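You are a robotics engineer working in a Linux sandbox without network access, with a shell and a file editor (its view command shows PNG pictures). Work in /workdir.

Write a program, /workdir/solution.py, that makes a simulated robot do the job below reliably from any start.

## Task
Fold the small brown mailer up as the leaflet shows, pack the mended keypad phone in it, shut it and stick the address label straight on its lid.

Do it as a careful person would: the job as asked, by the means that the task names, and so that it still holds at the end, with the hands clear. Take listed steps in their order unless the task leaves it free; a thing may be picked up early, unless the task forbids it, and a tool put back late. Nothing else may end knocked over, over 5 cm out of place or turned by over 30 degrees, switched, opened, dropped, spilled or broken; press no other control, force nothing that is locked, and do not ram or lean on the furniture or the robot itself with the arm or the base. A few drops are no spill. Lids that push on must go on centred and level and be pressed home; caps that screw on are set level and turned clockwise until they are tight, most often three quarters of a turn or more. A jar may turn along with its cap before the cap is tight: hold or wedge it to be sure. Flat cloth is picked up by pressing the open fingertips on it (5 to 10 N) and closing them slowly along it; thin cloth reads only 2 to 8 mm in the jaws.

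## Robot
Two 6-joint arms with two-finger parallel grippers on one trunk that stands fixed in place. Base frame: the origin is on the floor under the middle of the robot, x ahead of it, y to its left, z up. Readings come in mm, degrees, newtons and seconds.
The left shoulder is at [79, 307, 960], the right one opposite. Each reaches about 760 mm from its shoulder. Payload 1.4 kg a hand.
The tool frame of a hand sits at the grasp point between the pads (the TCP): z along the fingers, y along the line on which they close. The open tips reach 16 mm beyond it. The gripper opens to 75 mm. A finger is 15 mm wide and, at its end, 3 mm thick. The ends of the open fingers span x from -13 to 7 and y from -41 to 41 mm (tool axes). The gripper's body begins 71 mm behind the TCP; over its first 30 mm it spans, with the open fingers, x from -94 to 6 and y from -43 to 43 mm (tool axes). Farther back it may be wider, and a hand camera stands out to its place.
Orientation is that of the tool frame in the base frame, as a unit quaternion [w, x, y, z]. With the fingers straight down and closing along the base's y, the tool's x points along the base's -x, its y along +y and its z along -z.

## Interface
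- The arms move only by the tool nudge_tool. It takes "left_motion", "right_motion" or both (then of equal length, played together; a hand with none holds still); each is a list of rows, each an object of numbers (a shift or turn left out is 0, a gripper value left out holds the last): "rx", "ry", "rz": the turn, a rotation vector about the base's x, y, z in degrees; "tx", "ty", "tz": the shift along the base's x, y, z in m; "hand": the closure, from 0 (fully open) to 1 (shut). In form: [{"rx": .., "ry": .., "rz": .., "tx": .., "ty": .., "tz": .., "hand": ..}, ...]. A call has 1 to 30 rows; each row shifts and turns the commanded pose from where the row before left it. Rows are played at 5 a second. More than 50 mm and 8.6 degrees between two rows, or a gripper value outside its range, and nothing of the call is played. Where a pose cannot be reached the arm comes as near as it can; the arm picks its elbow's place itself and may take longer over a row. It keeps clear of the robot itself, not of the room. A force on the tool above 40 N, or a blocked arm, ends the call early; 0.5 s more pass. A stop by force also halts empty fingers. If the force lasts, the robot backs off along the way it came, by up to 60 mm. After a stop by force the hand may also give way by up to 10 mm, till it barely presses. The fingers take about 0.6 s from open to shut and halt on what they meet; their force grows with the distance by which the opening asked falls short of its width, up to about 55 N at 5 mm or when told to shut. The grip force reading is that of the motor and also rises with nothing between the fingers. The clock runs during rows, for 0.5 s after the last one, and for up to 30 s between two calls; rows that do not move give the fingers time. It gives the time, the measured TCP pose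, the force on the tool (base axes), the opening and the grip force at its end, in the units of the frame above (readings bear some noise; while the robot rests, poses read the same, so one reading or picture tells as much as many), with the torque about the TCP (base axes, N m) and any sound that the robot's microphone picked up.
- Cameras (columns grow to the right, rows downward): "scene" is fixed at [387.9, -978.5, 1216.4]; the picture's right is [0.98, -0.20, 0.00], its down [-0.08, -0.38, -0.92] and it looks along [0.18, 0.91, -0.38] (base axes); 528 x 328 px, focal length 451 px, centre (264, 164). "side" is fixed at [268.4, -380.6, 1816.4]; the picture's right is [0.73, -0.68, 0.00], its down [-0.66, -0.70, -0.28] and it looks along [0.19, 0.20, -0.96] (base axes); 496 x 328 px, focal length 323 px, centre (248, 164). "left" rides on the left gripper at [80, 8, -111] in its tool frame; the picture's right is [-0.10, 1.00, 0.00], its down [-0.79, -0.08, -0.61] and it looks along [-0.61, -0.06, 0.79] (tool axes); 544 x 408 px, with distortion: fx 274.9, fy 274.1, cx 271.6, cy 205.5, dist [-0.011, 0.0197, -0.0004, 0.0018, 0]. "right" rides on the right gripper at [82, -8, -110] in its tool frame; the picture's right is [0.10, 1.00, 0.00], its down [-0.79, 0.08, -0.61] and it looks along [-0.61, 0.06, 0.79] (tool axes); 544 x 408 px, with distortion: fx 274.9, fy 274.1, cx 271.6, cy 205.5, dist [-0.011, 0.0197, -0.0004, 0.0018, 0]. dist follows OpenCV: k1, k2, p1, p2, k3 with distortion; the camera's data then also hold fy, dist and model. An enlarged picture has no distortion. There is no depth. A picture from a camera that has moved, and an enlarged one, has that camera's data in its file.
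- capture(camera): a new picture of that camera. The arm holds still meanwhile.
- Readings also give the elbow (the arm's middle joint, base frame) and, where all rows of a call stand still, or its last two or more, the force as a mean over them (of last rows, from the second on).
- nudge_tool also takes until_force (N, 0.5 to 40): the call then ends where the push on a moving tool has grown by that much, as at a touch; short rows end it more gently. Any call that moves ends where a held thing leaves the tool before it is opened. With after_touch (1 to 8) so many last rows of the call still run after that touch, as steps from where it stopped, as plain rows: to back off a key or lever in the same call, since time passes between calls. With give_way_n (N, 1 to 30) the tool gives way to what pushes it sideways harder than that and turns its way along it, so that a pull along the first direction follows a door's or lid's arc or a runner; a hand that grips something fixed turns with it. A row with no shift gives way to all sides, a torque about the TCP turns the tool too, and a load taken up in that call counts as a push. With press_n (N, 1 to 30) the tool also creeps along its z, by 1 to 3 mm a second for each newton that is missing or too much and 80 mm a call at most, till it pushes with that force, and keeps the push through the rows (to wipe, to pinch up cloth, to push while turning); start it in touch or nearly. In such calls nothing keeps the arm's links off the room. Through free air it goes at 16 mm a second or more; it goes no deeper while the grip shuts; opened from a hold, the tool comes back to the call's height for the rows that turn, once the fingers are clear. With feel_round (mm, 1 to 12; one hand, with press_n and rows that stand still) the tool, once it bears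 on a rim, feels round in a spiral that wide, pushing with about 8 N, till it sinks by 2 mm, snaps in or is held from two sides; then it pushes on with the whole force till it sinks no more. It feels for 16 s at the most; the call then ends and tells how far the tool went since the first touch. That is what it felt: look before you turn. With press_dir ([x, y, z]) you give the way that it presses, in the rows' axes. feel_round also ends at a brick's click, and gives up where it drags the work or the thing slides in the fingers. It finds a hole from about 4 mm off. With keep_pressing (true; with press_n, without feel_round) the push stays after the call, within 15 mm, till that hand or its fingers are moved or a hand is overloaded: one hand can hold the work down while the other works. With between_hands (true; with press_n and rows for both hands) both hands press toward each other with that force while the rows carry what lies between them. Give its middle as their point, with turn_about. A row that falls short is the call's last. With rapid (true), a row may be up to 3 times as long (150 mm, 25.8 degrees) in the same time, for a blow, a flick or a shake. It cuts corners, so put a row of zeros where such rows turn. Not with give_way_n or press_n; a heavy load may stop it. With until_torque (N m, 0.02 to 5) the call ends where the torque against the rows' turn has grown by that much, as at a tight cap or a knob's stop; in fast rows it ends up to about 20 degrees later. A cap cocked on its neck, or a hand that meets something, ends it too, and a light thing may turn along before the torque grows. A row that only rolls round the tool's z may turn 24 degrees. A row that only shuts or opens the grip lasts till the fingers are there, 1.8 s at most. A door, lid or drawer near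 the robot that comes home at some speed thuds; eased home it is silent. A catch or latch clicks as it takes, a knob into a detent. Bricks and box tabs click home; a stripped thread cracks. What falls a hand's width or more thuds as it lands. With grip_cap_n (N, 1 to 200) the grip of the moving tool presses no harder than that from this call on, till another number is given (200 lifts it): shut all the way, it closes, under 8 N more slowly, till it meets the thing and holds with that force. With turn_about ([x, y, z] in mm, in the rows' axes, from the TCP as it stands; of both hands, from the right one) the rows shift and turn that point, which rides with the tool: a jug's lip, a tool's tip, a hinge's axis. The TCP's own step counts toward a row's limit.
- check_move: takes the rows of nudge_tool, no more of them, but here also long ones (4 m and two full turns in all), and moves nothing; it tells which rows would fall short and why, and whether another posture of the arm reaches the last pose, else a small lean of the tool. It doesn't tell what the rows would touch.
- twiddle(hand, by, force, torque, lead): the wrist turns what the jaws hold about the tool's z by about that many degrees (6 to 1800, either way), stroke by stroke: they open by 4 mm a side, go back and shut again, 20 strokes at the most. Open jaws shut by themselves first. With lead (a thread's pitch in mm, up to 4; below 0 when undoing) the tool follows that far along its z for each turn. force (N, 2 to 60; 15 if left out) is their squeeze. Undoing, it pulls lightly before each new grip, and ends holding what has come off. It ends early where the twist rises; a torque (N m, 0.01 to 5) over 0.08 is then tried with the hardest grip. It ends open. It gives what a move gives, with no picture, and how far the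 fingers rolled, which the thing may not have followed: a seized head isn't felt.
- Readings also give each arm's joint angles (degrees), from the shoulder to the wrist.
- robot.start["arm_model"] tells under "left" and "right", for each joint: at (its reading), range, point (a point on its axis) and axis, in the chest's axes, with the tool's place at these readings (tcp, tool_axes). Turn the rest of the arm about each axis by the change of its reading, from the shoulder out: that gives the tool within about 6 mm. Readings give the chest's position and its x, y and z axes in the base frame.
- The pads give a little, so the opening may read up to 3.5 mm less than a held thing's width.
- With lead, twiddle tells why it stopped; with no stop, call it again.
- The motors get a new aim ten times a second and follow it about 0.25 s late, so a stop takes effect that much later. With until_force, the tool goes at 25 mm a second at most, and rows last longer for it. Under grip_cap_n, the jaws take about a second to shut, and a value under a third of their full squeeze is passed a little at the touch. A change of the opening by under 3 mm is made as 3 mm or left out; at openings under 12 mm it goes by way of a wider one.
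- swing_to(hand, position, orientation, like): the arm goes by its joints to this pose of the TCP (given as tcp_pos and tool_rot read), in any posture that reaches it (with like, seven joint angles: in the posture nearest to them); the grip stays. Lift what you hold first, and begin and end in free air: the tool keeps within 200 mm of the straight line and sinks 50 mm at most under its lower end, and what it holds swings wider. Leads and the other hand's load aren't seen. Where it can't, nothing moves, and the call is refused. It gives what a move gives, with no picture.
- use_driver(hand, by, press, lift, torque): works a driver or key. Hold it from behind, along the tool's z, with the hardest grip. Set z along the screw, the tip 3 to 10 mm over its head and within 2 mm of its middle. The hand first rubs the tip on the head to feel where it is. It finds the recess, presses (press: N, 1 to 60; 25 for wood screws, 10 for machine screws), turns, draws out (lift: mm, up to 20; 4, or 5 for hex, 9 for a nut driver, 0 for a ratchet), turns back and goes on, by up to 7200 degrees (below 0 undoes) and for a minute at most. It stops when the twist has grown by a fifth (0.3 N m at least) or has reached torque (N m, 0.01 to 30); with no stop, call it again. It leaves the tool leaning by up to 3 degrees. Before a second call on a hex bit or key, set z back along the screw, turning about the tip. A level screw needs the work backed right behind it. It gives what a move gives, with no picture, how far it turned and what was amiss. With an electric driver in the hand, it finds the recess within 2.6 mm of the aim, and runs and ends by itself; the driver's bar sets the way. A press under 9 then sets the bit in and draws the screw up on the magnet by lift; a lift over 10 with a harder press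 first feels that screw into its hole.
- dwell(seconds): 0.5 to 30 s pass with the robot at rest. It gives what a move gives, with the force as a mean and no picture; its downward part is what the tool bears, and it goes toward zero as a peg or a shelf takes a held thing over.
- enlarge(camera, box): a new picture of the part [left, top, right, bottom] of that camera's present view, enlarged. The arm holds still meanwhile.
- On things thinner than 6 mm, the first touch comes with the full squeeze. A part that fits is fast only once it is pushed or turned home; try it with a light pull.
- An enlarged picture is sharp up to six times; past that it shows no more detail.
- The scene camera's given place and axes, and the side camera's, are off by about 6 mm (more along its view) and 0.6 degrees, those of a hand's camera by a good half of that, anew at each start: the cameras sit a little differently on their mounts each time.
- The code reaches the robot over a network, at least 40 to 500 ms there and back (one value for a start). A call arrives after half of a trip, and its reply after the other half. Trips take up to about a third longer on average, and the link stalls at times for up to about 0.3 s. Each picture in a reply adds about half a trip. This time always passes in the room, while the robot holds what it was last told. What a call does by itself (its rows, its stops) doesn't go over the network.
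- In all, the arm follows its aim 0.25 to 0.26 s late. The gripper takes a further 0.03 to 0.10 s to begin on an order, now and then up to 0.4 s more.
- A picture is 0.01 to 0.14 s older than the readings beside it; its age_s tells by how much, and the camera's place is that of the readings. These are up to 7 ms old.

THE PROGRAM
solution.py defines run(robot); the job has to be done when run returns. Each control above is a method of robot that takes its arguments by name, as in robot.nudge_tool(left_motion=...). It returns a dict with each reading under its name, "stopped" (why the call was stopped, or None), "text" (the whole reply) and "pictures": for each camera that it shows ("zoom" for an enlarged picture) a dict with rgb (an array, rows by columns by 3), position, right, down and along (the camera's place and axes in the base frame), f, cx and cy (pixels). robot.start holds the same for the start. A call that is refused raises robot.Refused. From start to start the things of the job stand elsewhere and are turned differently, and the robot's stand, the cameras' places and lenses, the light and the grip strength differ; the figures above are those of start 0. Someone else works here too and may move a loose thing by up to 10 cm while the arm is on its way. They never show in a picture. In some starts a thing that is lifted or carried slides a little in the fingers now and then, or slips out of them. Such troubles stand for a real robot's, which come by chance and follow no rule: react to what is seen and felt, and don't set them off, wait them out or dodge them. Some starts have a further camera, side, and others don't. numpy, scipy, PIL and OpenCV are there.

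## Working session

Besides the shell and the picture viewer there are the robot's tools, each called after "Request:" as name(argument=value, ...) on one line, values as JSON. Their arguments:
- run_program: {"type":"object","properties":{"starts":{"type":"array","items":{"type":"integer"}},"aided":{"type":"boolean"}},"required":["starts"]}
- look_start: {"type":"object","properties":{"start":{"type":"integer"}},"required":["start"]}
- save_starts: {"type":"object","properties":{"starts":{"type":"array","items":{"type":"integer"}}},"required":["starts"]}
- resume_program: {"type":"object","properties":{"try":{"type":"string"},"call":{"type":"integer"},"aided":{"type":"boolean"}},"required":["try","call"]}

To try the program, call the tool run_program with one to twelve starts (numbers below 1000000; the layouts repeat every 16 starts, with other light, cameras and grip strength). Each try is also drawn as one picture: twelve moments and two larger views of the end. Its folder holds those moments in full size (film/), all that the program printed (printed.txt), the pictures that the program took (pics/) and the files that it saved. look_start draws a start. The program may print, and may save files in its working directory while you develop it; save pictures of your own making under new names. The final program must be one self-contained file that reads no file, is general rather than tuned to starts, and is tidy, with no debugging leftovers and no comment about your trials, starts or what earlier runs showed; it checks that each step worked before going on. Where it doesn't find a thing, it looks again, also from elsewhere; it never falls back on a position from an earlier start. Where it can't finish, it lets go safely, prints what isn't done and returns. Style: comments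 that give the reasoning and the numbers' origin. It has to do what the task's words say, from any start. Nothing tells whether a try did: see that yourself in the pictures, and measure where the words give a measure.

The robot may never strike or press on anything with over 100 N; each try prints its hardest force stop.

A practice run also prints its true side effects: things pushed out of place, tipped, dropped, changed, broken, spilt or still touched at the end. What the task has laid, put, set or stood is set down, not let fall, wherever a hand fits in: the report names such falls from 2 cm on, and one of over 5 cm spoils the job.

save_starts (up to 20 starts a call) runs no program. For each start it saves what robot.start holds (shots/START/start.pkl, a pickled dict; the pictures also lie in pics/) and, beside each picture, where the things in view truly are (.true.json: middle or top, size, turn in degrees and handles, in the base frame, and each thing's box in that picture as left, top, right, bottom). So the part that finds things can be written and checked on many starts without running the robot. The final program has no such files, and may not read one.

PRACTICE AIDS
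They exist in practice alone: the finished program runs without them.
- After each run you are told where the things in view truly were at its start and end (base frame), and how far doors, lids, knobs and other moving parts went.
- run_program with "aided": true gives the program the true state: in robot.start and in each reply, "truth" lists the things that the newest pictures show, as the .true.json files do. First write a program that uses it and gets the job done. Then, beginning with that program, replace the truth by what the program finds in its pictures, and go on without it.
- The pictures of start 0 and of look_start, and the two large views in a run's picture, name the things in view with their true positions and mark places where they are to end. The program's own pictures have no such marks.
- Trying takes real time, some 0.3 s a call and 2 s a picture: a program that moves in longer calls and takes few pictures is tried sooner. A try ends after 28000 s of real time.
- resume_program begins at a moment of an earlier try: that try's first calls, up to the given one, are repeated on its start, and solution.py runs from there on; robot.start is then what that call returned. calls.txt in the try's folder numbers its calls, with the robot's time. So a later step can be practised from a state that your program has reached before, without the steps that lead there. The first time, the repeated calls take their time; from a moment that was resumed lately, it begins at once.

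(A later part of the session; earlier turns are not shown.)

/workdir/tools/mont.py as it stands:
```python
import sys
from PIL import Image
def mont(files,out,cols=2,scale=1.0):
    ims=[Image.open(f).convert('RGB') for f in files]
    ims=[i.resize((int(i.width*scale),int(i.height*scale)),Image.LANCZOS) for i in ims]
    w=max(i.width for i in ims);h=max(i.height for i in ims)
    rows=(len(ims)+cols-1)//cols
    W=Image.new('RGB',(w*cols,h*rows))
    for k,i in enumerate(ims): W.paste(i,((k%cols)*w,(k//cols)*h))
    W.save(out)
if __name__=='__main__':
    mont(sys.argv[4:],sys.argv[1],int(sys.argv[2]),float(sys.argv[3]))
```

Request:
run_program(starts=[4,5,6,7,8,9,11,12,13,15])

```text
start 4: the program ran to its end; ended at 71 s after 44 calls; force stops 0; side effects: none; picture: runs/069_start4/film.png
truly, at the start (base frame, mm): small brown mailer middle [448.0, 98.0, 741.0], turned -96.0 degrees; mended keypad phone middle [606.0, 297.0, 748.0], turned 140.0 degrees; small brown mailer inside top [452.0, 98.0, 743.0], turned -96.0 degrees; address label middle [496.0, -251.0, 815.0], turned -121.0 degrees; label feeder middle [529.0, -270.0, 777.0], turned -121.0 degrees; small brown mailer left inner wall middle [465.0, 269.0, 741.0], turned to 0.0 degrees (shut 90.0, open 0.0); small brown mailer left front ear middle [383.0, 219.0, 741.0], turned to -0.0 degrees (shut 90.0, open 0.0); small brown mailer left wall top middle [462.0, 243.0, 741.0], turned to 0.0 degrees (shut 90.0, open 0.0); small brown mailer left outer wall middle [460.0, 215.0, 741.0], turned to 0.0 degrees (shut 90.0, open 0.0)
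truly, at the end (base frame, mm): small brown mailer middle [448.0, 98.0, 741.0], turned -96.0 degrees; mended keypad phone middle [606.0, 297.0, 748.0], turned 140.0 degrees; small brown mailer inside top [452.0, 98.0, 743.0], turned -96.0 degrees; address label middle [496.0, -251.0, 815.0], turned -121.0 degrees; small brown mailer left front ear middle [383.0, 219.0, 741.0], turned to -0.0 degrees (shut 90.0, open 0.0); small brown mailer front wall middle [371.0, 106.0, 741.0], turned to 0.0 degrees (shut 90.0, open 0.0); small brown mailer left outer wall middle [460.0, 215.0, 741.0], turned to 0.0 degrees (shut 90.0, open 0.0); small brown mailer left wall top middle [462.0, 243.0, 741.0], turned to 0.0 degrees (shut 90.0, open 0.0); small brown mailer left inner wall middle [465.0, 269.0, 741.0], turned to 0.0 degrees (shut 90.0, open 0.0); small brown mailer right inner wall middle [431.0, -72.0, 741.0], turned to 0.0 degrees (shut 90.0, open 0.0); label feeder middle [529.0, -270.0, 777.0], turned -121.0 degrees; small brown mailer right wall top middle [434.0, -46.0, 741.0], turned to 0.0 degrees (shut 90.0, open 0.0); small brown mailer right front ear middle [360.0, -7.0, 741.0], turned to -0.0 degrees (shut 90.0, open 0.0); small brown mailer left back ear middle [535.0, 203.0, 741.0], turned to 0.0 degrees (shut 90.0, open 0.0); small brown mailer right outer wall middle [436.0, -18.0, 741.0], turned to 0.0 degrees (shut 90.0, open 0.0); small brown mailer back wall middle [526.0, 91.0, 741.0], turned to -0.0 degrees (shut 90.0, open 0.0)
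truly, parts that move: small brown mailer left inner wall turns from 90 (shut) to 0 (open) degrees: 0 at the start, 0 to 0 on the way, 0 at the end; small brown mailer left front ear turns from 90 (shut) to 0 (open) degrees: -0 at the start, -0 to -0 on the way, -0 at the end; small brown mailer left wall top turns from 90 (shut) to 0 (open) degrees: 0 at the start, 0 to 0 on the way, 0 at the end; small brown mailer left outer wall turns from 90 (shut) to 0 (open) degrees: 0 at the start, 0 to 0 on the way, 0 at the end; small brown mailer front wall turns from 90 (shut) to 0 (open) degrees: 0 at the start, 0 to 0 on the way, 0 at the end; small brown mailer right inner wall turns from 90 (shut) to 0 (open) degrees: 0 at the start, 0 to 0 on the way, 0 at the end; small brown mailer right front ear turns from 90 (shut) to 0 (open) degrees: -0 at the start, -0 to -0 on the way, -0 at the end; small brown mailer right wall top turns from 90 (shut) to 0 (open) degrees: 0 at the start, 0 to 0 on the way, 0 at the end

start 5: the program ran to its end; ended at 73 s after 44 calls; force stops 0; side effects: none; picture: runs/069_start5/film.png
truly, at the start (base frame, mm): small brown mailer middle [496.0, -34.0, 741.0], turned -54.0 degrees; mended keypad phone middle [360.0, 221.0, 748.0], turned 146.0 degrees; small brown mailer inside top [500.0, -32.0, 743.0], turned -54.0 degrees; address label middle [480.0, -381.0, 815.0], turned -72.0 degrees; small brown mailer left front ear middle [368.0, 12.0, 741.0], turned to -0.0 degrees (shut 90.0, open 0.0); small brown mailer left inner wall middle [395.0, 104.0, 741.0], turned to 0.0 degrees (shut 90.0, open 0.0); small brown mailer left wall top middle [411.0, 83.0, 741.0], turned to 0.0 degrees (shut 90.0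, open 0.0); small brown mailer left outer wall middle [427.0, 61.0, 741.0], turned to 0.0 degrees (shut 90.0, open 0.0); small brown mailer front wall middle [434.0, -80.0, 741.0], turned to 0.0 degrees (shut 90.0, open 0.0); small brown mailer left back ear middle [491.0, 103.0, 741.0], turned to 0.0 degrees (shut 90.0, open 0.0); label feeder middle [516.0, -370.0, 777.0], turned -72.0 degrees; small brown mailer back wall middle [559.0, 12.0, 741.0], turned to -0.0 degrees (shut 90.0, open 0.0); small brown mailer left lid wing middle [564.0, 138.0, 741.0], turned to 0.0 degrees (shut 90.0, open 0.0); small brown mailer right front ear middle [501.0, -171.0, 741.0], turned to -0.0 degrees (shut 90.0, open 0.0); small brown mailer lid middle [621.0, 57.0, 741.0], turned to -0.0 degrees (shut 90.0, open 0.0); small brown mailer right outer wall middle [566.0, -129.0, 741.0], turned to 0.0 degrees (shut 90.0, open 0.0)
truly, at the end (base frame, mm): small brown mailer middle [496.0, -34.0, 741.0], turned -54.0 degrees; mended keypad phone middle [360.0, 221.0, 748.0], turned 146.0 degrees; small brown mailer inside top [500.0, -32.0, 743.0], turned -54.0 degrees; address label middle [480.0, -381.0, 815.0], turned -72.0 degrees; small brown mailer left inner wall middle [395.0, 104.0, 741.0], turned to 0.0 degrees (shut 90.0, open 0.0); small brown mailer left wall top middle [411.0, 83.0, 741.0], turned to 0.0 degrees (shut 90.0, open 0.0); small brown mailer left outer wall middle [427.0, 61.0, 741.0], turned to 0.0 degrees (shut 90.0, open 0.0); small brown mailer front wall middle [434.0, -80.0, 741.0], turned to 0.0 degrees (shut 90.0, open 0.0); small brown mailer left back ear middle [491.0, 103.0, 741.0], turned to 0.0 degrees (shut 90.0, open 0.0); small brown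 mailer right front ear middle [501.0, -171.0, 741.0], turned to -0.0 degrees (shut 90.0, open 0.0); small brown mailer left front ear middle [368.0, 12.0, 741.0], turned to -0.0 degrees (shut 90.0, open 0.0); label feeder middle [516.0, -370.0, 777.0], turned -72.0 degrees; small brown mailer left lid wing middle [564.0, 138.0, 741.0], turned to 0.0 degrees (shut 90.0, open 0.0); small brown mailer right outer wall middle [566.0, -129.0, 741.0], turned to 0.0 degrees (shut 90.0, open 0.0); small brown mailer right wall top middle [582.0, -151.0, 741.0], turned to 0.0 degrees (shut 90.0, open 0.0); small brown mailer right inner wall middle [598.0, -172.0, 741.0], turned to 0.0 degrees (shut 90.0, open 0.0)
truly, parts that move: small brown mailer left front ear turns from 90 (shut) to 0 (open) degrees: -0 at the start, -0 to -0 on the way, -0 at the end; small brown mailer left inner wall turns from 90 (shut) to 0 (open) degrees: 0 at the start, 0 to 0 on the way, 0 at the end; small brown mailer left wall top turns from 90 (shut) to 0 (open) degrees: 0 at the start, 0 to 0 on the way, 0 at the end; small brown mailer left outer wall turns from 90 (shut) to 0 (open) degrees: 0 at the start, 0 to 0 on the way, 0 at the end; small brown mailer front wall turns from 90 (shut) to 0 (open) degrees: 0 at the start, 0 to 0 on the way, 0 at the end; small brown mailer left back ear turns from 90 (shut) to 0 (open) degrees: 0 at the start, 0 to 0 on the way, 0 at the end; small brown mailer back wall turns from 90 (shut) to 0 (open) degrees: -0 at the start, -0 to -0 on the way, -0 at the end; small brown mailer left lid wing turns from 90 (shut) to 0 (open) degrees: 0 at the start, 0 to 0 on the way, 0 at the end

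start 6: the program ran to its end; ended at 70 s after 44 calls; force stops 0; side effects: none; picture: runs/069_start6/film.png
truly, at the start (base frame, mm): small brown mailer middle [478.0, 52.0, 741.0], turned -86.0 degrees; mended keypad phone middle [536.0, 269.0, 748.0], turned -13.0 degrees; small brown mailer inside top [482.0, 52.0, 743.0], turned -86.0 degrees; address label middle [614.0, -246.0, 815.0], turned -69.0 degrees; small brown mailer left inner wall middle [468.0, 223.0, 741.0], turned to 0.0 degrees (shut 90.0, open 0.0); small brown mailer left front ear middle [395.0, 160.0, 741.0], turned to -0.0 degrees (shut 90.0, open 0.0); small brown mailer left wall top middle [470.0, 197.0, 741.0], turned to 0.0 degrees (shut 90.0, open 0.0); small brown mailer left outer wall middle [471.0, 169.0, 741.0], turned to -0.0 degrees (shut 90.0, open 0.0)
truly, at the end (base frame, mm): small brown mailer middle [478.0, 52.0, 741.0], turned -86.0 degrees; mended keypad phone middle [536.0, 269.0, 748.0], turned -13.0 degrees; small brown mailer inside top [482.0, 52.0, 743.0], turned -86.0 degrees; address label middle [614.0, -246.0, 815.0], turned -69.0 degrees; small brown mailer left front ear middle [395.0, 160.0, 741.0], turned to -0.0 degrees (shut 90.0, open 0.0); small brown mailer left wall top middle [470.0, 197.0, 741.0], turned to 0.0 degrees (shut 90.0, open 0.0); small brown mailer left outer wall middle [471.0, 169.0, 741.0], turned to -0.0 degrees (shut 90.0, open 0.0); small brown mailer left inner wall middle [468.0, 223.0, 741.0], turned to 0.0 degrees (shut 90.0, open 0.0); small brown mailer right front ear middle [409.0, -66.0, 741.0], turned to -0.0 degrees (shut 90.0, open 0.0); small brown mailer front wall middle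 [401.0, 47.0, 741.0], turned to 0.0 degrees (shut 90.0, open 0.0); small brown mailer right inner wall middle [489.0, -119.0, 741.0], turned to 0.0 degrees (shut 90.0, open 0.0); small brown mailer right wall top middle [487.0, -93.0, 741.0], turned to 0.0 degrees (shut 90.0, open 0.0); small brown mailer right outer wall middle [486.0, -65.0, 741.0], turned to -0.0 degrees (shut 90.0, open 0.0); small brown mailer left back ear middle [548.0, 170.0, 741.0], turned to 0.0 degrees (shut 90.0, open 0.0); small brown mailer back wall middle [556.0, 57.0, 741.0], turned to -0.0 degrees (shut 90.0, open 0.0); small brown mailer right back ear middle [562.0, -56.0, 741.0], turned to 0.0 degrees (shut 90.0, open 0.0)
truly, parts that move: small brown mailer left inner wall turns from 90 (shut) to 0 (open) degrees: 0 at the start, 0 to 0 on the way, 0 at the end; small brown mailer left front ear turns from 90 (shut) to 0 (open) degrees: -0 at the start, -0 to -0 on the way, -0 at the end; small brown mailer left wall top turns from 90 (shut) to 0 (open) degrees: 0 at the start, 0 to 0 on the way, 0 at the end; small brown mailer left outer wall turns from 90 (shut) to 0 (open) degrees: -0 at the start, -0 to -0 on the way, -0 at the end; small brown mailer right front ear turns from 90 (shut) to 0 (open) degrees: -0 at the start, -0 to -0 on the way, -0 at the end; small brown mailer front wall turns from 90 (shut) to 0 (open) degrees: 0 at the start, 0 to 0 on the way, 0 at the end; small brown mailer right inner wall turns from 90 (shut) to 0 (open) degrees: 0 at the start, 0 to 0 on the way, 0 at the end; small brown mailer right wall top turns from 90 (shut) to 0 (open) degrees: 0 at the start, 0 to 0 on the way, 0 at the end

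start 7: the program crashed; ended at 13 s after 9 calls; force stops 0; side effects: none; picture: runs/069_start7/film.png
truly, at the start (base frame, mm): small brown mailer middle [355.0, 56.0, 741.0], turned 58.0 degrees; mended keypad phone middle [546.0, 286.0, 748.0], turned -52.0 degrees; small brown mailer inside top [351.0, 58.0, 743.0], turned 58.0 degrees; address label middle [309.0, -271.0, 815.0], turned -115.0 degrees; small brown mailer left wall top middle [277.0, -67.0, 741.0], turned to 0.0 degrees (shut 90.0, open 0.0); small brown mailer left inner wall middle [263.0, -89.0, 741.0], turned to 0.0 degrees (shut 90.0, open 0.0); small brown mailer left outer wall middle [292.0, -44.0, 741.0], turned to 0.0 degrees (shut 90.0, open 0.0); small brown mailer left back ear middle [229.0, 1.0, 741.0], turned to 0.0 degrees (shut 90.0, open 0.0); small brown mailer left front ear middle [359.0, -81.0, 741.0], turned to -0.0 degrees (shut 90.0, open 0.0); small brown mailer left lid wing middle [170.0, 55.0, 741.0], turned to 0.0 degrees (shut 90.0, open 0.0); small brown mailer back wall middle [289.0, 97.0, 741.0], turned to -0.0 degrees (shut 90.0, open 0.0); small brown mailer front wall middle [420.0, 14.0, 741.0], turned to 0.0 degrees (shut 90.0, open 0.0); small brown mailer lid middle [224.0, 138.0, 741.0], turned to -0.0 degrees (shut 90.0, open 0.0); label feeder middle [344.0, -288.0, 777.0], turned -115.0 degrees; small brown mailer tuck flap middle [163.0, 177.0, 741.0], turned to 0.0 degrees (shut 90.0, open 0.0); small brown mailer right outer wall middle [417.0, 155.0, 741.0], turned to -0.0 degrees (shut 90.0, open 0.0)
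truly, at the end (base frame, mm): small brown mailer middle [355.0, 56.0, 741.0], turned 58.0 degrees; mended keypad phone middle [546.0, 286.0, 748.0], turned -52.0 degrees; small brown mailer inside top [351.0, 58.0, 743.0], turned 58.0 degrees; address label middle [309.0, -271.0, 815.0], turned -115.0 degrees; label feeder middle [344.0, -288.0, 777.0], turned -115.0 degrees; small brown mailer right back ear middle [350.0, 192.0, 741.0], turned to 0.0 degrees (shut 90.0, open 0.0); small brown mailer right outer wall middle [417.0, 155.0, 741.0], turned to -0.0 degrees (shut 90.0, open 0.0); small brown mailer right lid wing middle [276.0, 223.0, 741.0], turned to 0.0 degrees (shut 90.0, open 0.0); small brown mailer right wall top middle [432.0, 178.0, 741.0], turned to 0.0 degrees (shut 90.0, open 0.0); small brown mailer right inner wall middle [446.0, 201.0, 741.0], turned to 0.0 degrees (shut 90.0, open 0.0); small brown mailer back wall middle [289.0, 97.0, 741.0], turned to -0.0 degrees (shut 90.0, open 0.0); small brown mailer lid middle [224.0, 138.0, 741.0], turned to -0.0 degrees (shut 90.0, open 0.0); small brown mailer right front ear middle [480.0, 110.0, 741.0], turned to -0.0 degrees (shut 90.0, open 0.0); small brown mailer front wall middle [420.0, 14.0, 741.0], turned to 0.0 degrees (shut 90.0, open 0.0); small brown mailer tuck flap middle [163.0, 177.0, 741.0], turned to 0.0 degrees (shut 90.0, open 0.0); small brown mailer left back ear middle [229.0, 1.0, 741.0], turned to 0.0 degrees (shut 90.0, open 0.0)
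truly, parts that move: small brown mailer left wall top turns from 90 (shut) to 0 (open) degrees: 0 at the start, 0 to 0 on the way, 0 at the end; small brown mailer left inner wall turns from 90 (shut) to 0 (open) degrees: 0 at the start, 0 to 0 on the way, 0 at the end; small brown mailer left outer wall turns from 90 (shut) to 0 (open) degrees: 0 at the start, 0 to 0 on the way, 0 at the end; small brown mailer left back ear turns from 90 (shut) to 0 (open) degrees: 0 at the start, 0 to 0 on the way, 0 at the end; small brown mailer left front ear turns from 90 (shut) to 0 (open) degrees: -0 at the start, -0 to -0 on the way, -0 at the end; small brown mailer left lid wing turns from 90 (shut) to 0 (open) degrees: 0 at the start, 0 to 0 on the way, 0 at the end; small brown mailer back wall turns from 90 (shut) to 0 (open) degrees: -0 at the start, -0 to -0 on the way, -0 at the end; small brown mailer front wall turns from 90 (shut) to 0 (open) degrees: 0 at the start, 0 to 0 on the way, 0 at the end
Traceback (most recent call last):
  File "solution.py", line 953, in run
    job.survey()
    ~~~~~~~~~~^^
  File "solution.py", line 935, in survey
    for T in self.calibration_poses(arm, 7, 0):
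             ~~~~~~~~~~~~~~~~~~~~~~^^^^^^^^^^^
  File "solution.py", line 913, in calibration_poses
    raise Failed("the blank lies where the cameras cannot see it well")
<run_path>.Failed: the blank lies where the cameras cannot see it well

start 8: the program ran to its end; ended at 71 s after 44 calls; force stops 0; side effects: none; picture: runs/069_start8/film.png
truly, at the start (base frame, mm): small brown mailer middle [485.0, 104.0, 741.0], turned -99.0 degrees; mended keypad phone middle [435.0, 325.0, 748.0], turned -157.0 degrees; small brown mailer inside top [489.0, 103.0, 743.0], turned -99.0 degrees; address label middle [470.0, -283.0, 815.0], turned -109.0 degrees; small brown mailer left front ear middle [427.0, 228.0, 741.0], turned to -0.0 degrees (shut 90.0, open 0.0); small brown mailer front wall middle [408.0, 116.0, 741.0], turned to 0.0 degrees (shut 90.0, open 0.0); label feeder middle [506.0, -295.0, 777.0], turned -109.0 degrees; small brown mailer left outer wall middle [503.0, 220.0, 741.0], turned to 0.0 degrees (shut 90.0, open 0.0); small brown mailer left wall top middle [507.0, 247.0, 741.0], turned to 0.0 degrees (shut 90.0, open 0.0); small brown mailer left inner wall middle [511.0, 274.0, 741.0], turned to 0.0 degrees (shut 90.0, open 0.0); small brown mailer right front ear middle [392.0, 4.0, 741.0], turned to -0.0 degrees (shut 90.0, open 0.0); small brown mailer left back ear middle [578.0, 204.0, 741.0], turned to 0.0 degrees (shut 90.0, open 0.0); small brown mailer back wall middle [562.0, 92.0, 741.0], turned to -0.0 degrees (shut 90.0, open 0.0); small brown mailer right outer wall middle [467.0, -12.0, 741.0], turned to 0.0 degrees (shut 90.0, open 0.0); small brown mailer right wall top middle [463.0, -39.0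, 741.0], turned to 0.0 degrees (shut 90.0, open 0.0); small brown mailer right inner wall middle [459.0, -66.0, 741.0], turned to 0.0 degrees (shut 90.0, open 0.0)
truly, at the end (base frame, mm): small brown mailer middle [485.0, 104.0, 741.0], turned -99.0 degrees; mended keypad phone middle [435.0, 325.0, 748.0], turned -157.0 degrees; small brown mailer inside top [489.0, 103.0, 743.0], turned -99.0 degrees; address label middle [470.0, -283.0, 815.0], turned -109.0 degrees; small brown mailer left front ear middle [427.0, 228.0, 741.0], turned to -0.0 degrees (shut 90.0, open 0.0); small brown mailer front wall middle [408.0, 116.0, 741.0], turned to 0.0 degrees (shut 90.0, open 0.0); label feeder middle [506.0, -295.0, 777.0], turned -109.0 degrees; small brown mailer left outer wall middle [503.0, 220.0, 741.0], turned to 0.0 degrees (shut 90.0, open 0.0); small brown mailer left wall top middle [507.0, 247.0, 741.0], turned to 0.0 degrees (shut 90.0, open 0.0); small brown mailer right inner wall middle [459.0, -66.0, 741.0], turned to 0.0 degrees (shut 90.0, open 0.0); small brown mailer left inner wall middle [511.0, 274.0, 741.0], turned to 0.0 degrees (shut 90.0, open 0.0); small brown mailer right front ear middle [392.0, 4.0, 741.0], turned to -0.0 degrees (shut 90.0, open 0.0); small brown mailer right wall top middle [463.0, -39.0, 741.0], turned to 0.0 degrees (shut 90.0, open 0.0); small brown mailer right outer wall middle [467.0, -12.0, 741.0], turned to 0.0 degrees (shut 90.0, open 0.0); small brown mailer left back ear middle [578.0, 204.0, 741.0], turned to 0.0 degrees (shut 90.0, open 0.0); small brown mailer back wall middle [562.0, 92.0, 741.0], turned to -0.0 degrees (shut 90.0, open 0.0)
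truly, parts that move: small brown mailer left front ear turns from 90 (shut) to 0 (open) degrees: -0 at the start, -0 to -0 on the way, -0 at the end; small brown mailer front wall turns from 90 (shut) to 0 (open) degrees: 0 at the start, 0 to 0 on the way, 0 at the end; small brown mailer left outer wall turns from 90 (shut) to 0 (open) degrees: 0 at the start, 0 to 0 on the way, 0 at the end; small brown mailer left wall top turns from 90 (shut) to 0 (open) degrees: 0 at the start, 0 to 0 on the way, 0 at the end; small brown mailer left inner wall turns from 90 (shut) to 0 (open) degrees: 0 at the start, 0 to 0 on the way, 0 at the end; small brown mailer right front ear turns from 90 (shut) to 0 (open) degrees: -0 at the start, -0 to -0 on the way, -0 at the end; small brown mailer left back ear turns from 90 (shut) to 0 (open) degrees: 0 at the start, 0 to 0 on the way, 0 at the end; small brown mailer back wall turns from 90 (shut) to 0 (open) degrees: -0 at the start, -0 to -0 on the way, -0 at the end

start 9: the program ran to its end; ended at 80 s after 44 calls; force stops 0; side effects: none; picture: runs/069_start9/film.png
truly, at the start (base frame, mm): small brown mailer middle [444.0, 127.0, 741.0], turned -108.0 degrees; mended keypad phone middle [413.0, 360.0, 748.0], turned -151.0 degrees; small brown mailer inside top [447.0, 126.0, 743.0], turned -108.0 degrees; address label middle [382.0, -178.0, 815.0], turned -95.0 degrees; small brown mailer left front ear middle [406.0, 259.0, 741.0], turned to -0.0 degrees (shut 90.0, open 0.0); small brown mailer front wall middle [370.0, 152.0, 741.0], turned to 0.0 degrees (shut 90.0, open 0.0); small brown mailer right front ear middle [335.0, 44.0, 741.0], turned to -0.0 degrees (shut 90.0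, open 0.0); small brown mailer right inner wall middle [390.0, -36.0, 741.0], turned to 0.0 degrees (shut 90.0, open 0.0); small brown mailer right wall top middle [398.0, -10.0, 741.0], turned to 0.0 degrees (shut 90.0, open 0.0); small brown mailer right outer wall middle [407.0, 16.0, 741.0], turned to 0.0 degrees (shut 90.0, open 0.0); small brown mailer left outer wall middle [480.0, 239.0, 741.0], turned to 0.0 degrees (shut 90.0, open 0.0); small brown mailer left wall top middle [489.0, 265.0, 741.0], turned to 0.0 degrees (shut 90.0, open 0.0); label feeder middle [420.0, -181.0, 777.0], turned -95.0 degrees; small brown mailer left inner wall middle [497.0, 290.0, 741.0], turned to 0.0 degrees (shut 90.0, open 0.0); small brown mailer right back ear middle [481.0, -4.0, 741.0], turned to 0.0 degrees (shut 90.0, open 0.0); small brown mailer left back ear middle [552.0, 211.0, 741.0], turned to 0.0 degrees (shut 90.0, open 0.0)
truly, at the end (base frame, mm): small brown mailer middle [444.0, 127.0, 741.0], turned -108.0 degrees; mended keypad phone middle [413.0, 360.0, 748.0], turned -151.0 degrees; small brown mailer inside top [447.0, 126.0, 743.0], turned -108.0 degrees; address label middle [382.0, -178.0, 815.0], turned -95.0 degrees; label feeder middle [420.0, -181.0, 777.0], turned -95.0 degrees; small brown mailer front wall middle [370.0, 152.0, 741.0], turned to 0.0 degrees (shut 90.0, open 0.0); small brown mailer left front ear middle [406.0, 259.0, 741.0], turned to -0.0 degrees (shut 90.0, open 0.0); small brown mailer left outer wall middle [480.0, 239.0, 741.0], turned to 0.0 degrees (shut 90.0, open 0.0); small brown mailer right front ear middle [335.0, 44.0, 741.0], turned to -0.0 degrees (shut 90.0, open 0.0); small brown mailer left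 wall top middle [489.0, 265.0, 741.0], turned to 0.0 degrees (shut 90.0, open 0.0); small brown mailer right inner wall middle [390.0, -36.0, 741.0], turned to 0.0 degrees (shut 90.0, open 0.0); small brown mailer left inner wall middle [497.0, 290.0, 741.0], turned to 0.0 degrees (shut 90.0, open 0.0); small brown mailer back wall middle [518.0, 103.0, 741.0], turned to -0.0 degrees (shut 90.0, open 0.0); small brown mailer right outer wall middle [407.0, 16.0, 741.0], turned to 0.0 degrees (shut 90.0, open 0.0); small brown mailer right wall top middle [398.0, -10.0, 741.0], turned to 0.0 degrees (shut 90.0, open 0.0); small brown mailer left back ear middle [552.0, 211.0, 741.0], turned to 0.0 degrees (shut 90.0, open 0.0)
truly, parts that move: small brown mailer left front ear turns from 90 (shut) to 0 (open) degrees: -0 at the start, -0 to -0 on the way, -0 at the end; small brown mailer front wall turns from 90 (shut) to 0 (open) degrees: 0 at the start, 0 to 0 on the way, 0 at the end; small brown mailer right front ear turns from 90 (shut) to 0 (open) degrees: -0 at the start, -0 to -0 on the way, -0 at the end; small brown mailer right inner wall turns from 90 (shut) to 0 (open) degrees: 0 at the start, 0 to 0 on the way, 0 at the end; small brown mailer right wall top turns from 90 (shut) to 0 (open) degrees: 0 at the start, 0 to 0 on the way, 0 at the end; small brown mailer right outer wall turns from 90 (shut) to 0 (open) degrees: 0 at the start, 0 to 0 on the way, 0 at the end; small brown mailer left outer wall turns from 90 (shut) to 0 (open) degrees: 0 at the start, 0 to 0 on the way, 0 at the end; small brown mailer left wall top turns from 90 (shut) to 0 (open) degrees: 0 at the start, 0 to 0 on the way, 0 at the end

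start 11: the program ran to its end; ended at 84 s after 44 calls; force stops 0; side effects: none; picture: runs/069_start11/film.png
truly, at the start (base frame, mm): small brown mailer middle [429.0, 67.0, 741.0], turned -172.0 degrees; mended keypad phone middle [463.0, 317.0, 748.0], turned 137.0 degrees; small brown mailer inside top [430.0, 63.0, 743.0], turned -172.0 degrees; address label middle [558.0, -243.0, 815.0], turned -70.0 degrees; small brown mailer tuck flap middle [460.0, -159.0, 741.0], turned to 0.0 degrees (shut 90.0, open 0.0); small brown mailer right lid wing middle [352.0, -101.0, 741.0], turned to 0.0 degrees (shut 90.0, open 0.0); label feeder middle [594.0, -230.0, 777.0], turned -70.0 degrees
truly, at the end (base frame, mm): small brown mailer middle [429.0, 67.0, 741.0], turned -172.0 degrees; mended keypad phone middle [463.0, 317.0, 748.0], turned 137.0 degrees; small brown mailer inside top [430.0, 63.0, 743.0], turned -172.0 degrees; address label middle [558.0, -243.0, 815.0], turned -70.0 degrees; small brown mailer right front ear middle [306.0, 127.0, 741.0], turned to -0.0 degrees (shut 90.0, open 0.0); small brown mailer front wall middle [419.0, 144.0, 741.0], turned to 0.0 degrees (shut 90.0, open 0.0); small brown mailer right lid wing middle [352.0, -101.0, 741.0], turned to 0.0 degrees (shut 90.0, open 0.0); small brown mailer tuck flap middle [460.0, -159.0, 741.0], turned to 0.0 degrees (shut 90.0, open 0.0); small brown mailer lid middle [450.0, -87.0, 741.0], turned to -0.0 degrees (shut 90.0, open 0.0); small brown mailer right outer wall middle [313.0, 51.0, 741.0], turned to -0.0 degrees (shut 90.0, open 0.0); small brown mailer right wall top middle [286.0, 47.0, 741.0], turned to -0.0 degrees (shut 90.0,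 open 0.0); small brown mailer right back ear middle [327.0, -25.0, 741.0], turned to 0.0 degrees (shut 90.0, open 0.0); small brown mailer right inner wall middle [259.0, 43.0, 741.0], turned to -0.0 degrees (shut 90.0, open 0.0); small brown mailer left front ear middle [531.0, 158.0, 741.0], turned to -0.0 degrees (shut 90.0, open 0.0); small brown mailer back wall middle [440.0, -11.0, 741.0], turned to -0.0 degrees (shut 90.0, open 0.0); label feeder middle [594.0, -230.0, 777.0], turned -70.0 degrees
truly, parts that move: small brown mailer tuck flap turns from 90 (shut) to 0 (open) degrees: 0 at the start, 0 to 0 on the way, 0 at the end; small brown mailer right lid wing turns from 90 (shut) to 0 (open) degrees: 0 at the start, 0 to 0 on the way, 0 at the end; small brown mailer right front ear turns from 90 (shut) to 0 (open) degrees: -0 at the start, -0 to -0 on the way, -0 at the end; small brown mailer front wall turns from 90 (shut) to 0 (open) degrees: 0 at the start, 0 to 0 on the way, 0 at the end; small brown mailer right outer wall turns from 90 (shut) to 0 (open) degrees: -0 at the start, -0 to -0 on the way, -0 at the end; small brown mailer right wall top turns from 90 (shut) to 0 (open) degrees: -0 at the start, -0 to -0 on the way, -0 at the end; small brown mailer right inner wall turns from 90 (shut) to 0 (open) degrees: -0 at the start, -0 to -0 on the way, -0 at the end; small brown mailer right back ear turns from 90 (shut) to 0 (open) degrees: 0 at the start, 0 to 0 on the way, 0 at the end

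start 12: the program ran to its end; ended at 72 s after 44 calls; force stops 0; side effects: none; picture: runs/069_start12/film.png
truly, at the start (base frame, mm): small brown mailer middle [448.0, 25.0, 741.0], turned -177.0 degrees; mended keypad phone middle [474.0, 295.0, 748.0], turned 178.0 degrees; small brown mailer inside top [448.0, 21.0, 743.0], turned -177.0 degrees; address label middle [604.0, -274.0, 815.0], turned -76.0 degrees; small brown mailer tuck flap middle [458.0, -202.0, 741.0], turned to 0.0 degrees (shut 90.0, open 0.0); small brown mailer right lid wing middle [356.0, -135.0, 741.0], turned to 0.0 degrees (shut 90.0, open 0.0); label feeder middle [641.0, -264.0, 777.0], turned -76.0 degrees
truly, at the end (base frame, mm): small brown mailer middle [448.0, 25.0, 741.0], turned -177.0 degrees; mended keypad phone middle [474.0, 295.0, 748.0], turned 178.0 degrees; small brown mailer inside top [448.0, 21.0, 743.0], turned -177.0 degrees; address label middle [604.0, -274.0, 815.0], turned -76.0 degrees; small brown mailer right lid wing middle [356.0, -135.0, 741.0], turned to 0.0 degrees (shut 90.0, open 0.0); small brown mailer tuck flap middle [458.0, -202.0, 741.0], turned to 0.0 degrees (shut 90.0, open 0.0); small brown mailer right front ear middle [332.0, 96.0, 741.0], turned to -0.0 degrees (shut 90.0, open 0.0); small brown mailer lid middle [455.0, -129.0, 741.0], turned to -0.0 degrees (shut 90.0, open 0.0); small brown mailer front wall middle [445.0, 103.0, 741.0], turned to 0.0 degrees (shut 90.0, open 0.0); small brown mailer right back ear middle [339.0, -57.0, 741.0], turned to 0.0 degrees (shut 90.0, open 0.0); small brown mailer back wall middle [452.0, -53.0, 741.0], turned to -0.0 degrees (shut 90.0, open 0.0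); small brown mailer right outer wall middle [331.0, 20.0, 741.0], turned to -0.0 degrees (shut 90.0, open 0.0); small brown mailer right wall top middle [304.0, 18.0, 741.0], turned to -0.0 degrees (shut 90.0, open 0.0); small brown mailer right inner wall middle [277.0, 17.0, 741.0], turned to -0.0 degrees (shut 90.0, open 0.0); small brown mailer left lid wing middle [554.0, -127.0, 741.0], turned to 0.0 degrees (shut 90.0, open 0.0); small brown mailer left front ear middle [558.0, 106.0, 741.0], turned to -0.0 degrees (shut 90.0, open 0.0)
truly, parts that move: small brown mailer tuck flap turns from 90 (shut) to 0 (open) degrees: 0 at the start, 0 to 0 on the way, 0 at the end; small brown mailer right lid wing turns from 90 (shut) to 0 (open) degrees: 0 at the start, 0 to 0 on the way, 0 at the end; small brown mailer right front ear turns from 90 (shut) to 0 (open) degrees: -0 at the start, -0 to -0 on the way, -0 at the end; small brown mailer right back ear turns from 90 (shut) to 0 (open) degrees: 0 at the start, 0 to 0 on the way, 0 at the end; small brown mailer lid turns from 90 (shut) to 0 (open) degrees: -0 at the start, -0 to -0 on the way, -0 at the end; small brown mailer front wall turns from 90 (shut) to 0 (open) degrees: 0 at the start, 0 to 0 on the way, 0 at the end; small brown mailer right wall top turns from 90 (shut) to 0 (open) degrees: -0 at the start, -0 to -0 on the way, -0 at the end; small brown mailer right outer wall turns from 90 (shut) to 0 (open) degrees: -0 at the start, -0 to -0 on the way, -0 at the end

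start 13: the program ran to its end; ended at 67 s after 44 calls; force stops 0; side effects: none; picture: runs/069_start13/film.png
truly, at the start (base frame, mm): small brown mailer middle [326.0, -14.0, 741.0], turned -102.0 degrees; mended keypad phone middle [455.0, 284.0, 748.0], turned 11.0 degrees; small brown mailer inside top [329.0, -15.0, 743.0], turned -102.0 degrees; address label middle [474.0, -252.0, 815.0], turned -106.0 degrees; small brown mailer left inner wall middle [361.0, 154.0, 741.0], turned to 0.0 degrees (shut 90.0, open 0.0); small brown mailer right back ear middle [377.0, -141.0, 741.0], turned to 0.0 degrees (shut 90.0, open 0.0); small brown mailer left wall top middle [355.0, 128.0, 741.0], turned to 0.0 degrees (shut 90.0, open 0.0); small brown mailer right wall top middle [296.0, -156.0, 741.0], turned to 0.0 degrees (shut 90.0, open 0.0); small brown mailer right inner wall middle [290.0, -182.0, 741.0], turned to 0.0 degrees (shut 90.0, open 0.0); small brown mailer right outer wall middle [301.0, -129.0, 741.0], turned to 0.0 degrees (shut 90.0, open 0.0); small brown mailer left outer wall middle [350.0, 101.0, 741.0], turned to -0.0 degrees (shut 90.0, open 0.0); small brown mailer left front ear middle [274.0, 113.0, 741.0], turned to -0.0 degrees (shut 90.0, open 0.0); small brown mailer right lid wing middle [458.0, -143.0, 741.0], turned to 0.0 degrees (shut 90.0, open 0.0); small brown mailer left back ear middle [424.0, 81.0, 741.0], turned to 0.0 degrees (shut 90.0, open 0.0); label feeder middle [510.0, -262.0, 777.0], turned -106.0 degrees; small brown mailer right front ear middle [227.0, -109.0, 741.0], turned to -0.0 degrees (shut 90.0, open 0.0)
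truly, at the end (base frame, mm): small brown mailer middle [326.0, -14.0, 741.0], turned -102.0 degrees; mended keypad phone middle [455.0, 284.0, 748.0], turned 11.0 degrees; small brown mailer inside top [329.0, -15.0, 743.0], turned -102.0 degrees; address label middle [474.0, -252.0, 815.0], turned -106.0 degrees; small brown mailer left inner wall middle [361.0, 154.0, 741.0], turned to 0.0 degrees (shut 90.0, open 0.0); small brown mailer right back ear middle [377.0, -141.0, 741.0], turned to 0.0 degrees (shut 90.0, open 0.0); small brown mailer left wall top middle [355.0, 128.0, 741.0], turned to 0.0 degrees (shut 90.0, open 0.0); small brown mailer right inner wall middle [290.0, -182.0, 741.0], turned to 0.0 degrees (shut 90.0, open 0.0); small brown mailer right wall top middle [296.0, -156.0, 741.0], turned to 0.0 degrees (shut 90.0, open 0.0); small brown mailer right outer wall middle [301.0, -129.0, 741.0], turned to 0.0 degrees (shut 90.0, open 0.0); small brown mailer left outer wall middle [350.0, 101.0, 741.0], turned to -0.0 degrees (shut 90.0, open 0.0); small brown mailer left front ear middle [274.0, 113.0, 741.0], turned to -0.0 degrees (shut 90.0, open 0.0); small brown mailer right lid wing middle [458.0, -143.0, 741.0], turned to 0.0 degrees (shut 90.0, open 0.0); label feeder middle [510.0, -262.0, 777.0], turned -106.0 degrees; small brown mailer left back ear middle [424.0, 81.0, 741.0], turned to 0.0 degrees (shut 90.0, open 0.0); small brown mailer right front ear middle [227.0, -109.0, 741.0], turned to -0.0 degrees (shut 90.0, open 0.0)
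truly, parts that move: small brown mailer left inner wall turns from 90 (shut) to 0 (open) degrees: 0 at the start, 0 to 0 on the way, 0 at the end; small brown mailer right back ear turns from 90 (shut) to 0 (open) degrees: 0 at the start, 0 to 0 on the way, 0 at the end; small brown mailer left wall top turns from 90 (shut) to 0 (open) degrees: 0 at the start, 0 to 0 on the way, 0 at the end; small brown mailer right wall top turns from 90 (shut) to 0 (open) degrees: 0 at the start, 0 to 0 on the way, 0 at the end; small brown mailer right inner wall turns from 90 (shut) to 0 (open) degrees: 0 at the start, 0 to 0 on the way, 0 at the end; small brown mailer right outer wall turns from 90 (shut) to 0 (open) degrees: 0 at the start, 0 to 0 on the way, 0 at the end; small brown mailer left outer wall turns from 90 (shut) to 0 (open) degrees: -0 at the start, -0 to -0 on the way, -0 at the end; small brown mailer left front ear turns from 90 (shut) to 0 (open) degrees: -0 at the start, -0 to -0 on the way, -0 at the end

start 15: the program ran to its end; ended at 82 s after 44 calls; force stops 0; side effects: none; picture: runs/069_start15/film.png
truly, at the start (base frame, mm): small brown mailer middle [423.0, 124.0, 741.0], turned -49.0 degrees; mended keypad phone middle [396.0, 320.0, 748.0], turned 30.0 degrees; small brown mailer inside top [426.0, 127.0, 743.0], turned -49.0 degrees; address label middle [458.0, -235.0, 815.0], turned -91.0 degrees; small brown mailer right front ear middle [440.0, -11.0, 741.0], turned to -0.0 degrees (shut 90.0, open 0.0); small brown mailer front wall middle [364.0, 73.0, 741.0], turned to 0.0 degrees (shut 90.0, open 0.0); small brown mailer left inner wall middle [309.0, 253.0, 741.0], turned to 0.0 degrees (shut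 90.0, open 0.0); small brown mailer left wall top middle [327.0, 233.0, 741.0], turned to 0.0 degrees (shut 90.0, open 0.0); small brown mailer left outer wall middle [345.0, 213.0, 741.0], turned to -0.0 degrees (shut 90.0, open 0.0); label feeder middle [496.0, -236.0, 777.0], turned -91.0 degrees; small brown mailer left front ear middle [290.0, 159.0, 741.0], turned to -0.0 degrees (shut 90.0, open 0.0); small brown mailer left back ear middle [405.0, 260.0, 741.0], turned to 0.0 degrees (shut 90.0, open 0.0); small brown mailer right outer wall middle [500.0, 36.0, 741.0], turned to -0.0 degrees (shut 90.0, open 0.0); small brown mailer right wall top middle [518.0, 16.0, 741.0], turned to 0.0 degrees (shut 90.0, open 0.0); small brown mailer right inner wall middle [536.0, -4.0, 741.0], turned to 0.0 degrees (shut 90.0, open 0.0); small brown mailer left lid wing middle [474.0, 302.0, 741.0], turned to 0.0 degrees (shut 90.0, open 0.0)
truly, at the end (base frame, mm): small brown mailer middle [423.0, 124.0, 741.0], turned -49.0 degrees; mended keypad phone middle [396.0, 320.0, 748.0], turned 30.0 degrees; small brown mailer inside top [426.0, 127.0, 743.0], turned -49.0 degrees; address label middle [458.0, -235.0, 815.0], turned -91.0 degrees; small brown mailer left outer wall middle [345.0, 213.0, 741.0], turned to -0.0 degrees (shut 90.0, open 0.0); small brown mailer left wall top middle [327.0, 233.0, 741.0], turned to 0.0 degrees (shut 90.0, open 0.0); small brown mailer left front ear middle [290.0, 159.0, 741.0], turned to -0.0 degrees (shut 90.0, open 0.0); small brown mailer left inner wall middle [309.0, 253.0, 741.0], turned to 0.0 degrees (shut 90.0, open 0.0); label feeder middle [496.0, -236.0, 777.0], turned -91.0 degrees; small brown mailer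 left back ear middle [405.0, 260.0, 741.0], turned to 0.0 degrees (shut 90.0, open 0.0); small brown mailer front wall middle [364.0, 73.0, 741.0], turned to 0.0 degrees (shut 90.0, open 0.0); small brown mailer back wall middle [481.0, 176.0, 741.0], turned to -0.0 degrees (shut 90.0, open 0.0); small brown mailer left lid wing middle [474.0, 302.0, 741.0], turned to 0.0 degrees (shut 90.0, open 0.0); small brown mailer lid middle [538.0, 227.0, 741.0], turned to -0.0 degrees (shut 90.0, open 0.0); small brown mailer right front ear middle [440.0, -11.0, 741.0], turned to -0.0 degrees (shut 90.0, open 0.0); small brown mailer right outer wall middle [500.0, 36.0, 741.0], turned to -0.0 degrees (shut 90.0, open 0.0)
truly, parts that move: small brown mailer right front ear turns from 90 (shut) to 0 (open) degrees: -0 at the start, -0 to -0 on the way, -0 at the end; small brown mailer front wall turns from 90 (shut) to 0 (open) degrees: 0 at the start, 0 to 0 on the way, 0 at the end; small brown mailer left inner wall turns from 90 (shut) to 0 (open) degrees: 0 at the start, 0 to 0 on the way, 0 at the end; small brown mailer left wall top turns from 90 (shut) to 0 (open) degrees: 0 at the start, 0 to 0 on the way, 0 at the end; small brown mailer left outer wall turns from 90 (shut) to 0 (open) degrees: -0 at the start, -0 to -0 on the way, -0 at the end; small brown mailer left front ear turns from 90 (shut) to 0 (open) degrees: -0 at the start, -0 to -0 on the way, -0 at the end; small brown mailer left back ear turns from 90 (shut) to 0 (open) degrees: 0 at the start, 0 to 0 on the way, 0 at the end; small brown mailer right outer wall turns from 90 (shut) to 0 (open) degrees: -0 at the start, -0 to -0 on the way, -0 at the end
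```

```bash
cd /workdir; for d in $(ls -d runs/069*); do echo $d $(stat -c '%y' $d/solution.py $d/log.txt | cut -c12-19 | xargs); cut -c1-150 $d/log.txt; tail -3 $d/printed.txt; done
```

```text
runs/069_start11 00:54:53 00:55:48
[blank 0.88 #8 t9 wall7 cpu1] [ 424.8   72.5 -172. ]  
  misfits [0.6 1.2 1.1 1.4 0.7 1.1 1.1 0.7 2.2 0.5 0.5 0.7 1.1 0.6] friction [0.3 0.9 0.8 0.9 1.  0.8] [0.2 1.  1.1 1.  0.9 0.7] offset [ 0.1 -0.3  0.
[calibrated #38 t76 wall55 cpu3] [ 430.6   61.3 -173.1]  
runs/069_start12 00:54:38 00:55:26
[blank 0.87 #8 t8 wall7 cpu1] [ 465.    28.2 -180. ]  
  misfits [0.5 1.9 1.7 0.2 0.5 0.7 0.3 0.7 0.8 1.6 0.3 0.5 0.3 0.5] friction [0.5 1.2 1.1 1.  1.1 1. ] [0.4 1.  0.9 1.1 0.9 0.8] offset [-0.1 -0.  -0.
[calibrated #38 t67 wall47 cpu3] [ 444.6   24.1 -177.4]  
runs/069_start13 00:54:38 00:55:24
[blank 0.65 #8 t5 wall6 cpu1] [ 337.9  -17.3 -100. ]  
  misfits [0.3 0.7 0.4 0.5 0.2 0.5 0.5 1.3 0.7 0.3 0.6 0.2 0.3 0.9] friction [0.2 1.  1.  0.7 0.8 0.6] [0.3 0.9 0.8 0.8 0.9 0.7] offset [-0.   0.  -0.
[calibrated #38 t62 wall45 cpu3] [ 321.1  -11.5 -102.1]  
runs/069_start15 00:54:51 00:55:43
[blank 0.50 #8 t8 wall7 cpu1] [430.6 131.  -48. ]  
  misfits [0.4 1.4 0.7 1.2 0.3 0.7 1.5 0.9 1.1 0.3 0.6 0.4 0.8 0.4] friction [0.4 1.1 0.9 1.  0.9 0.7] [0.2 1.1 1.  0.9 0.8 0.6] offset [ 0.1 -0.1 -0.
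[calibrated #38 t73 wall51 cpu2] [423.6 121.3 -48.9]  
runs/069_start4 00:54:39 00:55:27
[blank 0.31 #8 t7 wall7 cpu1] [ 437.9  107.7 -100. ]  
  misfits [0.9 0.9 0.4 1.8 0.4 0.5 0.5 0.5 0.9 1.3 0.4 1.1 0.4 0.3] friction [0.2 1.1 1.  0.9 1.  0.7] [0.2 0.9 0.8 0.8 0.9 0.7] offset [-0.  -0.1 -0.
[calibrated #38 t65 wall48 cpu3] [458.4  98.8 -96. ]  
runs/069_start5 00:54:39 00:55:29
[blank 0.80 #8 t7 wall7 cpu1] [489.3 -35.9 -56. ]  
  misfits [0.6 0.2 0.5 0.4 0.3 0.8 0.2 0.5 0.5 1.2 1.4 0.5 0.6 0.9] friction [0.4 1.1 1.1 1.1 0.9 0.8] [0.4 1.2 0.9 0.9 0.9 0.9] offset [-0.2  0.1 -0.
[calibrated #38 t66 wall49 cpu3] [499.9 -24.2 -52.7]  
runs/069_start6 00:54:53 00:55:43
[blank 0.66 #8 t7 wall6 cpu1] [486.8  57.4 -88. ]  
  misfits [0.2 0.3 0.5 0.4 0.1 0.7 0.9 0.8 0.4 0.4 0.6 0.5 0.6] friction [0.2 0.9 0.9 0.7 1.  0.7] [0.3 1.  0.8 0.6 0.8 0.8] offset [ 0.  -0.1 -0.2  0
[calibrated #38 t64 wall49 cpu3] [471.6  54.7 -85.8]  
runs/069_start7 00:54:53 00:55:01
[blank 0.12 #8 t9 wall8 cpu1] [  42.3 -289.9 -128. ]  
  File "solution.py", line 913, in calibration_poses
    raise Failed("the blank lies where the cameras cannot see it well")
<run_path>.Failed: the blank lies where the cameras cannot see it well
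runs/069_start8 00:55:03 00:55:53
[blank 0.69 #8 t6 wall5 cpu1] [ 487.9   92.7 -100. ]  
  misfits [0.5 1.  0.7 0.2 0.6 0.6 0.5 0.8 1.2 1.1 0.2 0.5 0.4 0.7] friction [0.1 1.1 1.  1.1 0.7 0.8] [0.2 1.  1.1 0.8 0.9 0.6] offset [-0.  -0.1 -0.
[calibrated #38 t65 wall50 cpu3] [485.  112.3 -97.8]  
runs/069_start9 00:55:04 00:55:58
[blank 0.79 #8 t8 wall6 cpu1] [ 455.4  132.6 -108. ]  
  misfits [0.5 0.6 0.5 1.2 0.6 0.9 1.1 2.4 0.7 1.3 0.8 0.4 1.3] friction [0.3 0.9 0.8 0.8 0.9 0.9] [0.3 1.3 1.2 0.9 0.8 0.6] offset [ 0.2 -0.1 -0.2  0
[calibrated #38 t71 wall54 cpu3] [ 431.8  129.7 -107.9]  
```

```bash
cd /workdir; python3 tools/mont.py view/a.png 4 0.75 $(ls runs/069_start7/pics/*.png | grep -v '000_[lr]') $(ls runs/069_start4/pics/*.png | tail -4 | sed -n '3,4p') $(ls runs/069_start12/pics/*.png | tail -4)
```

```text
(no output)
```

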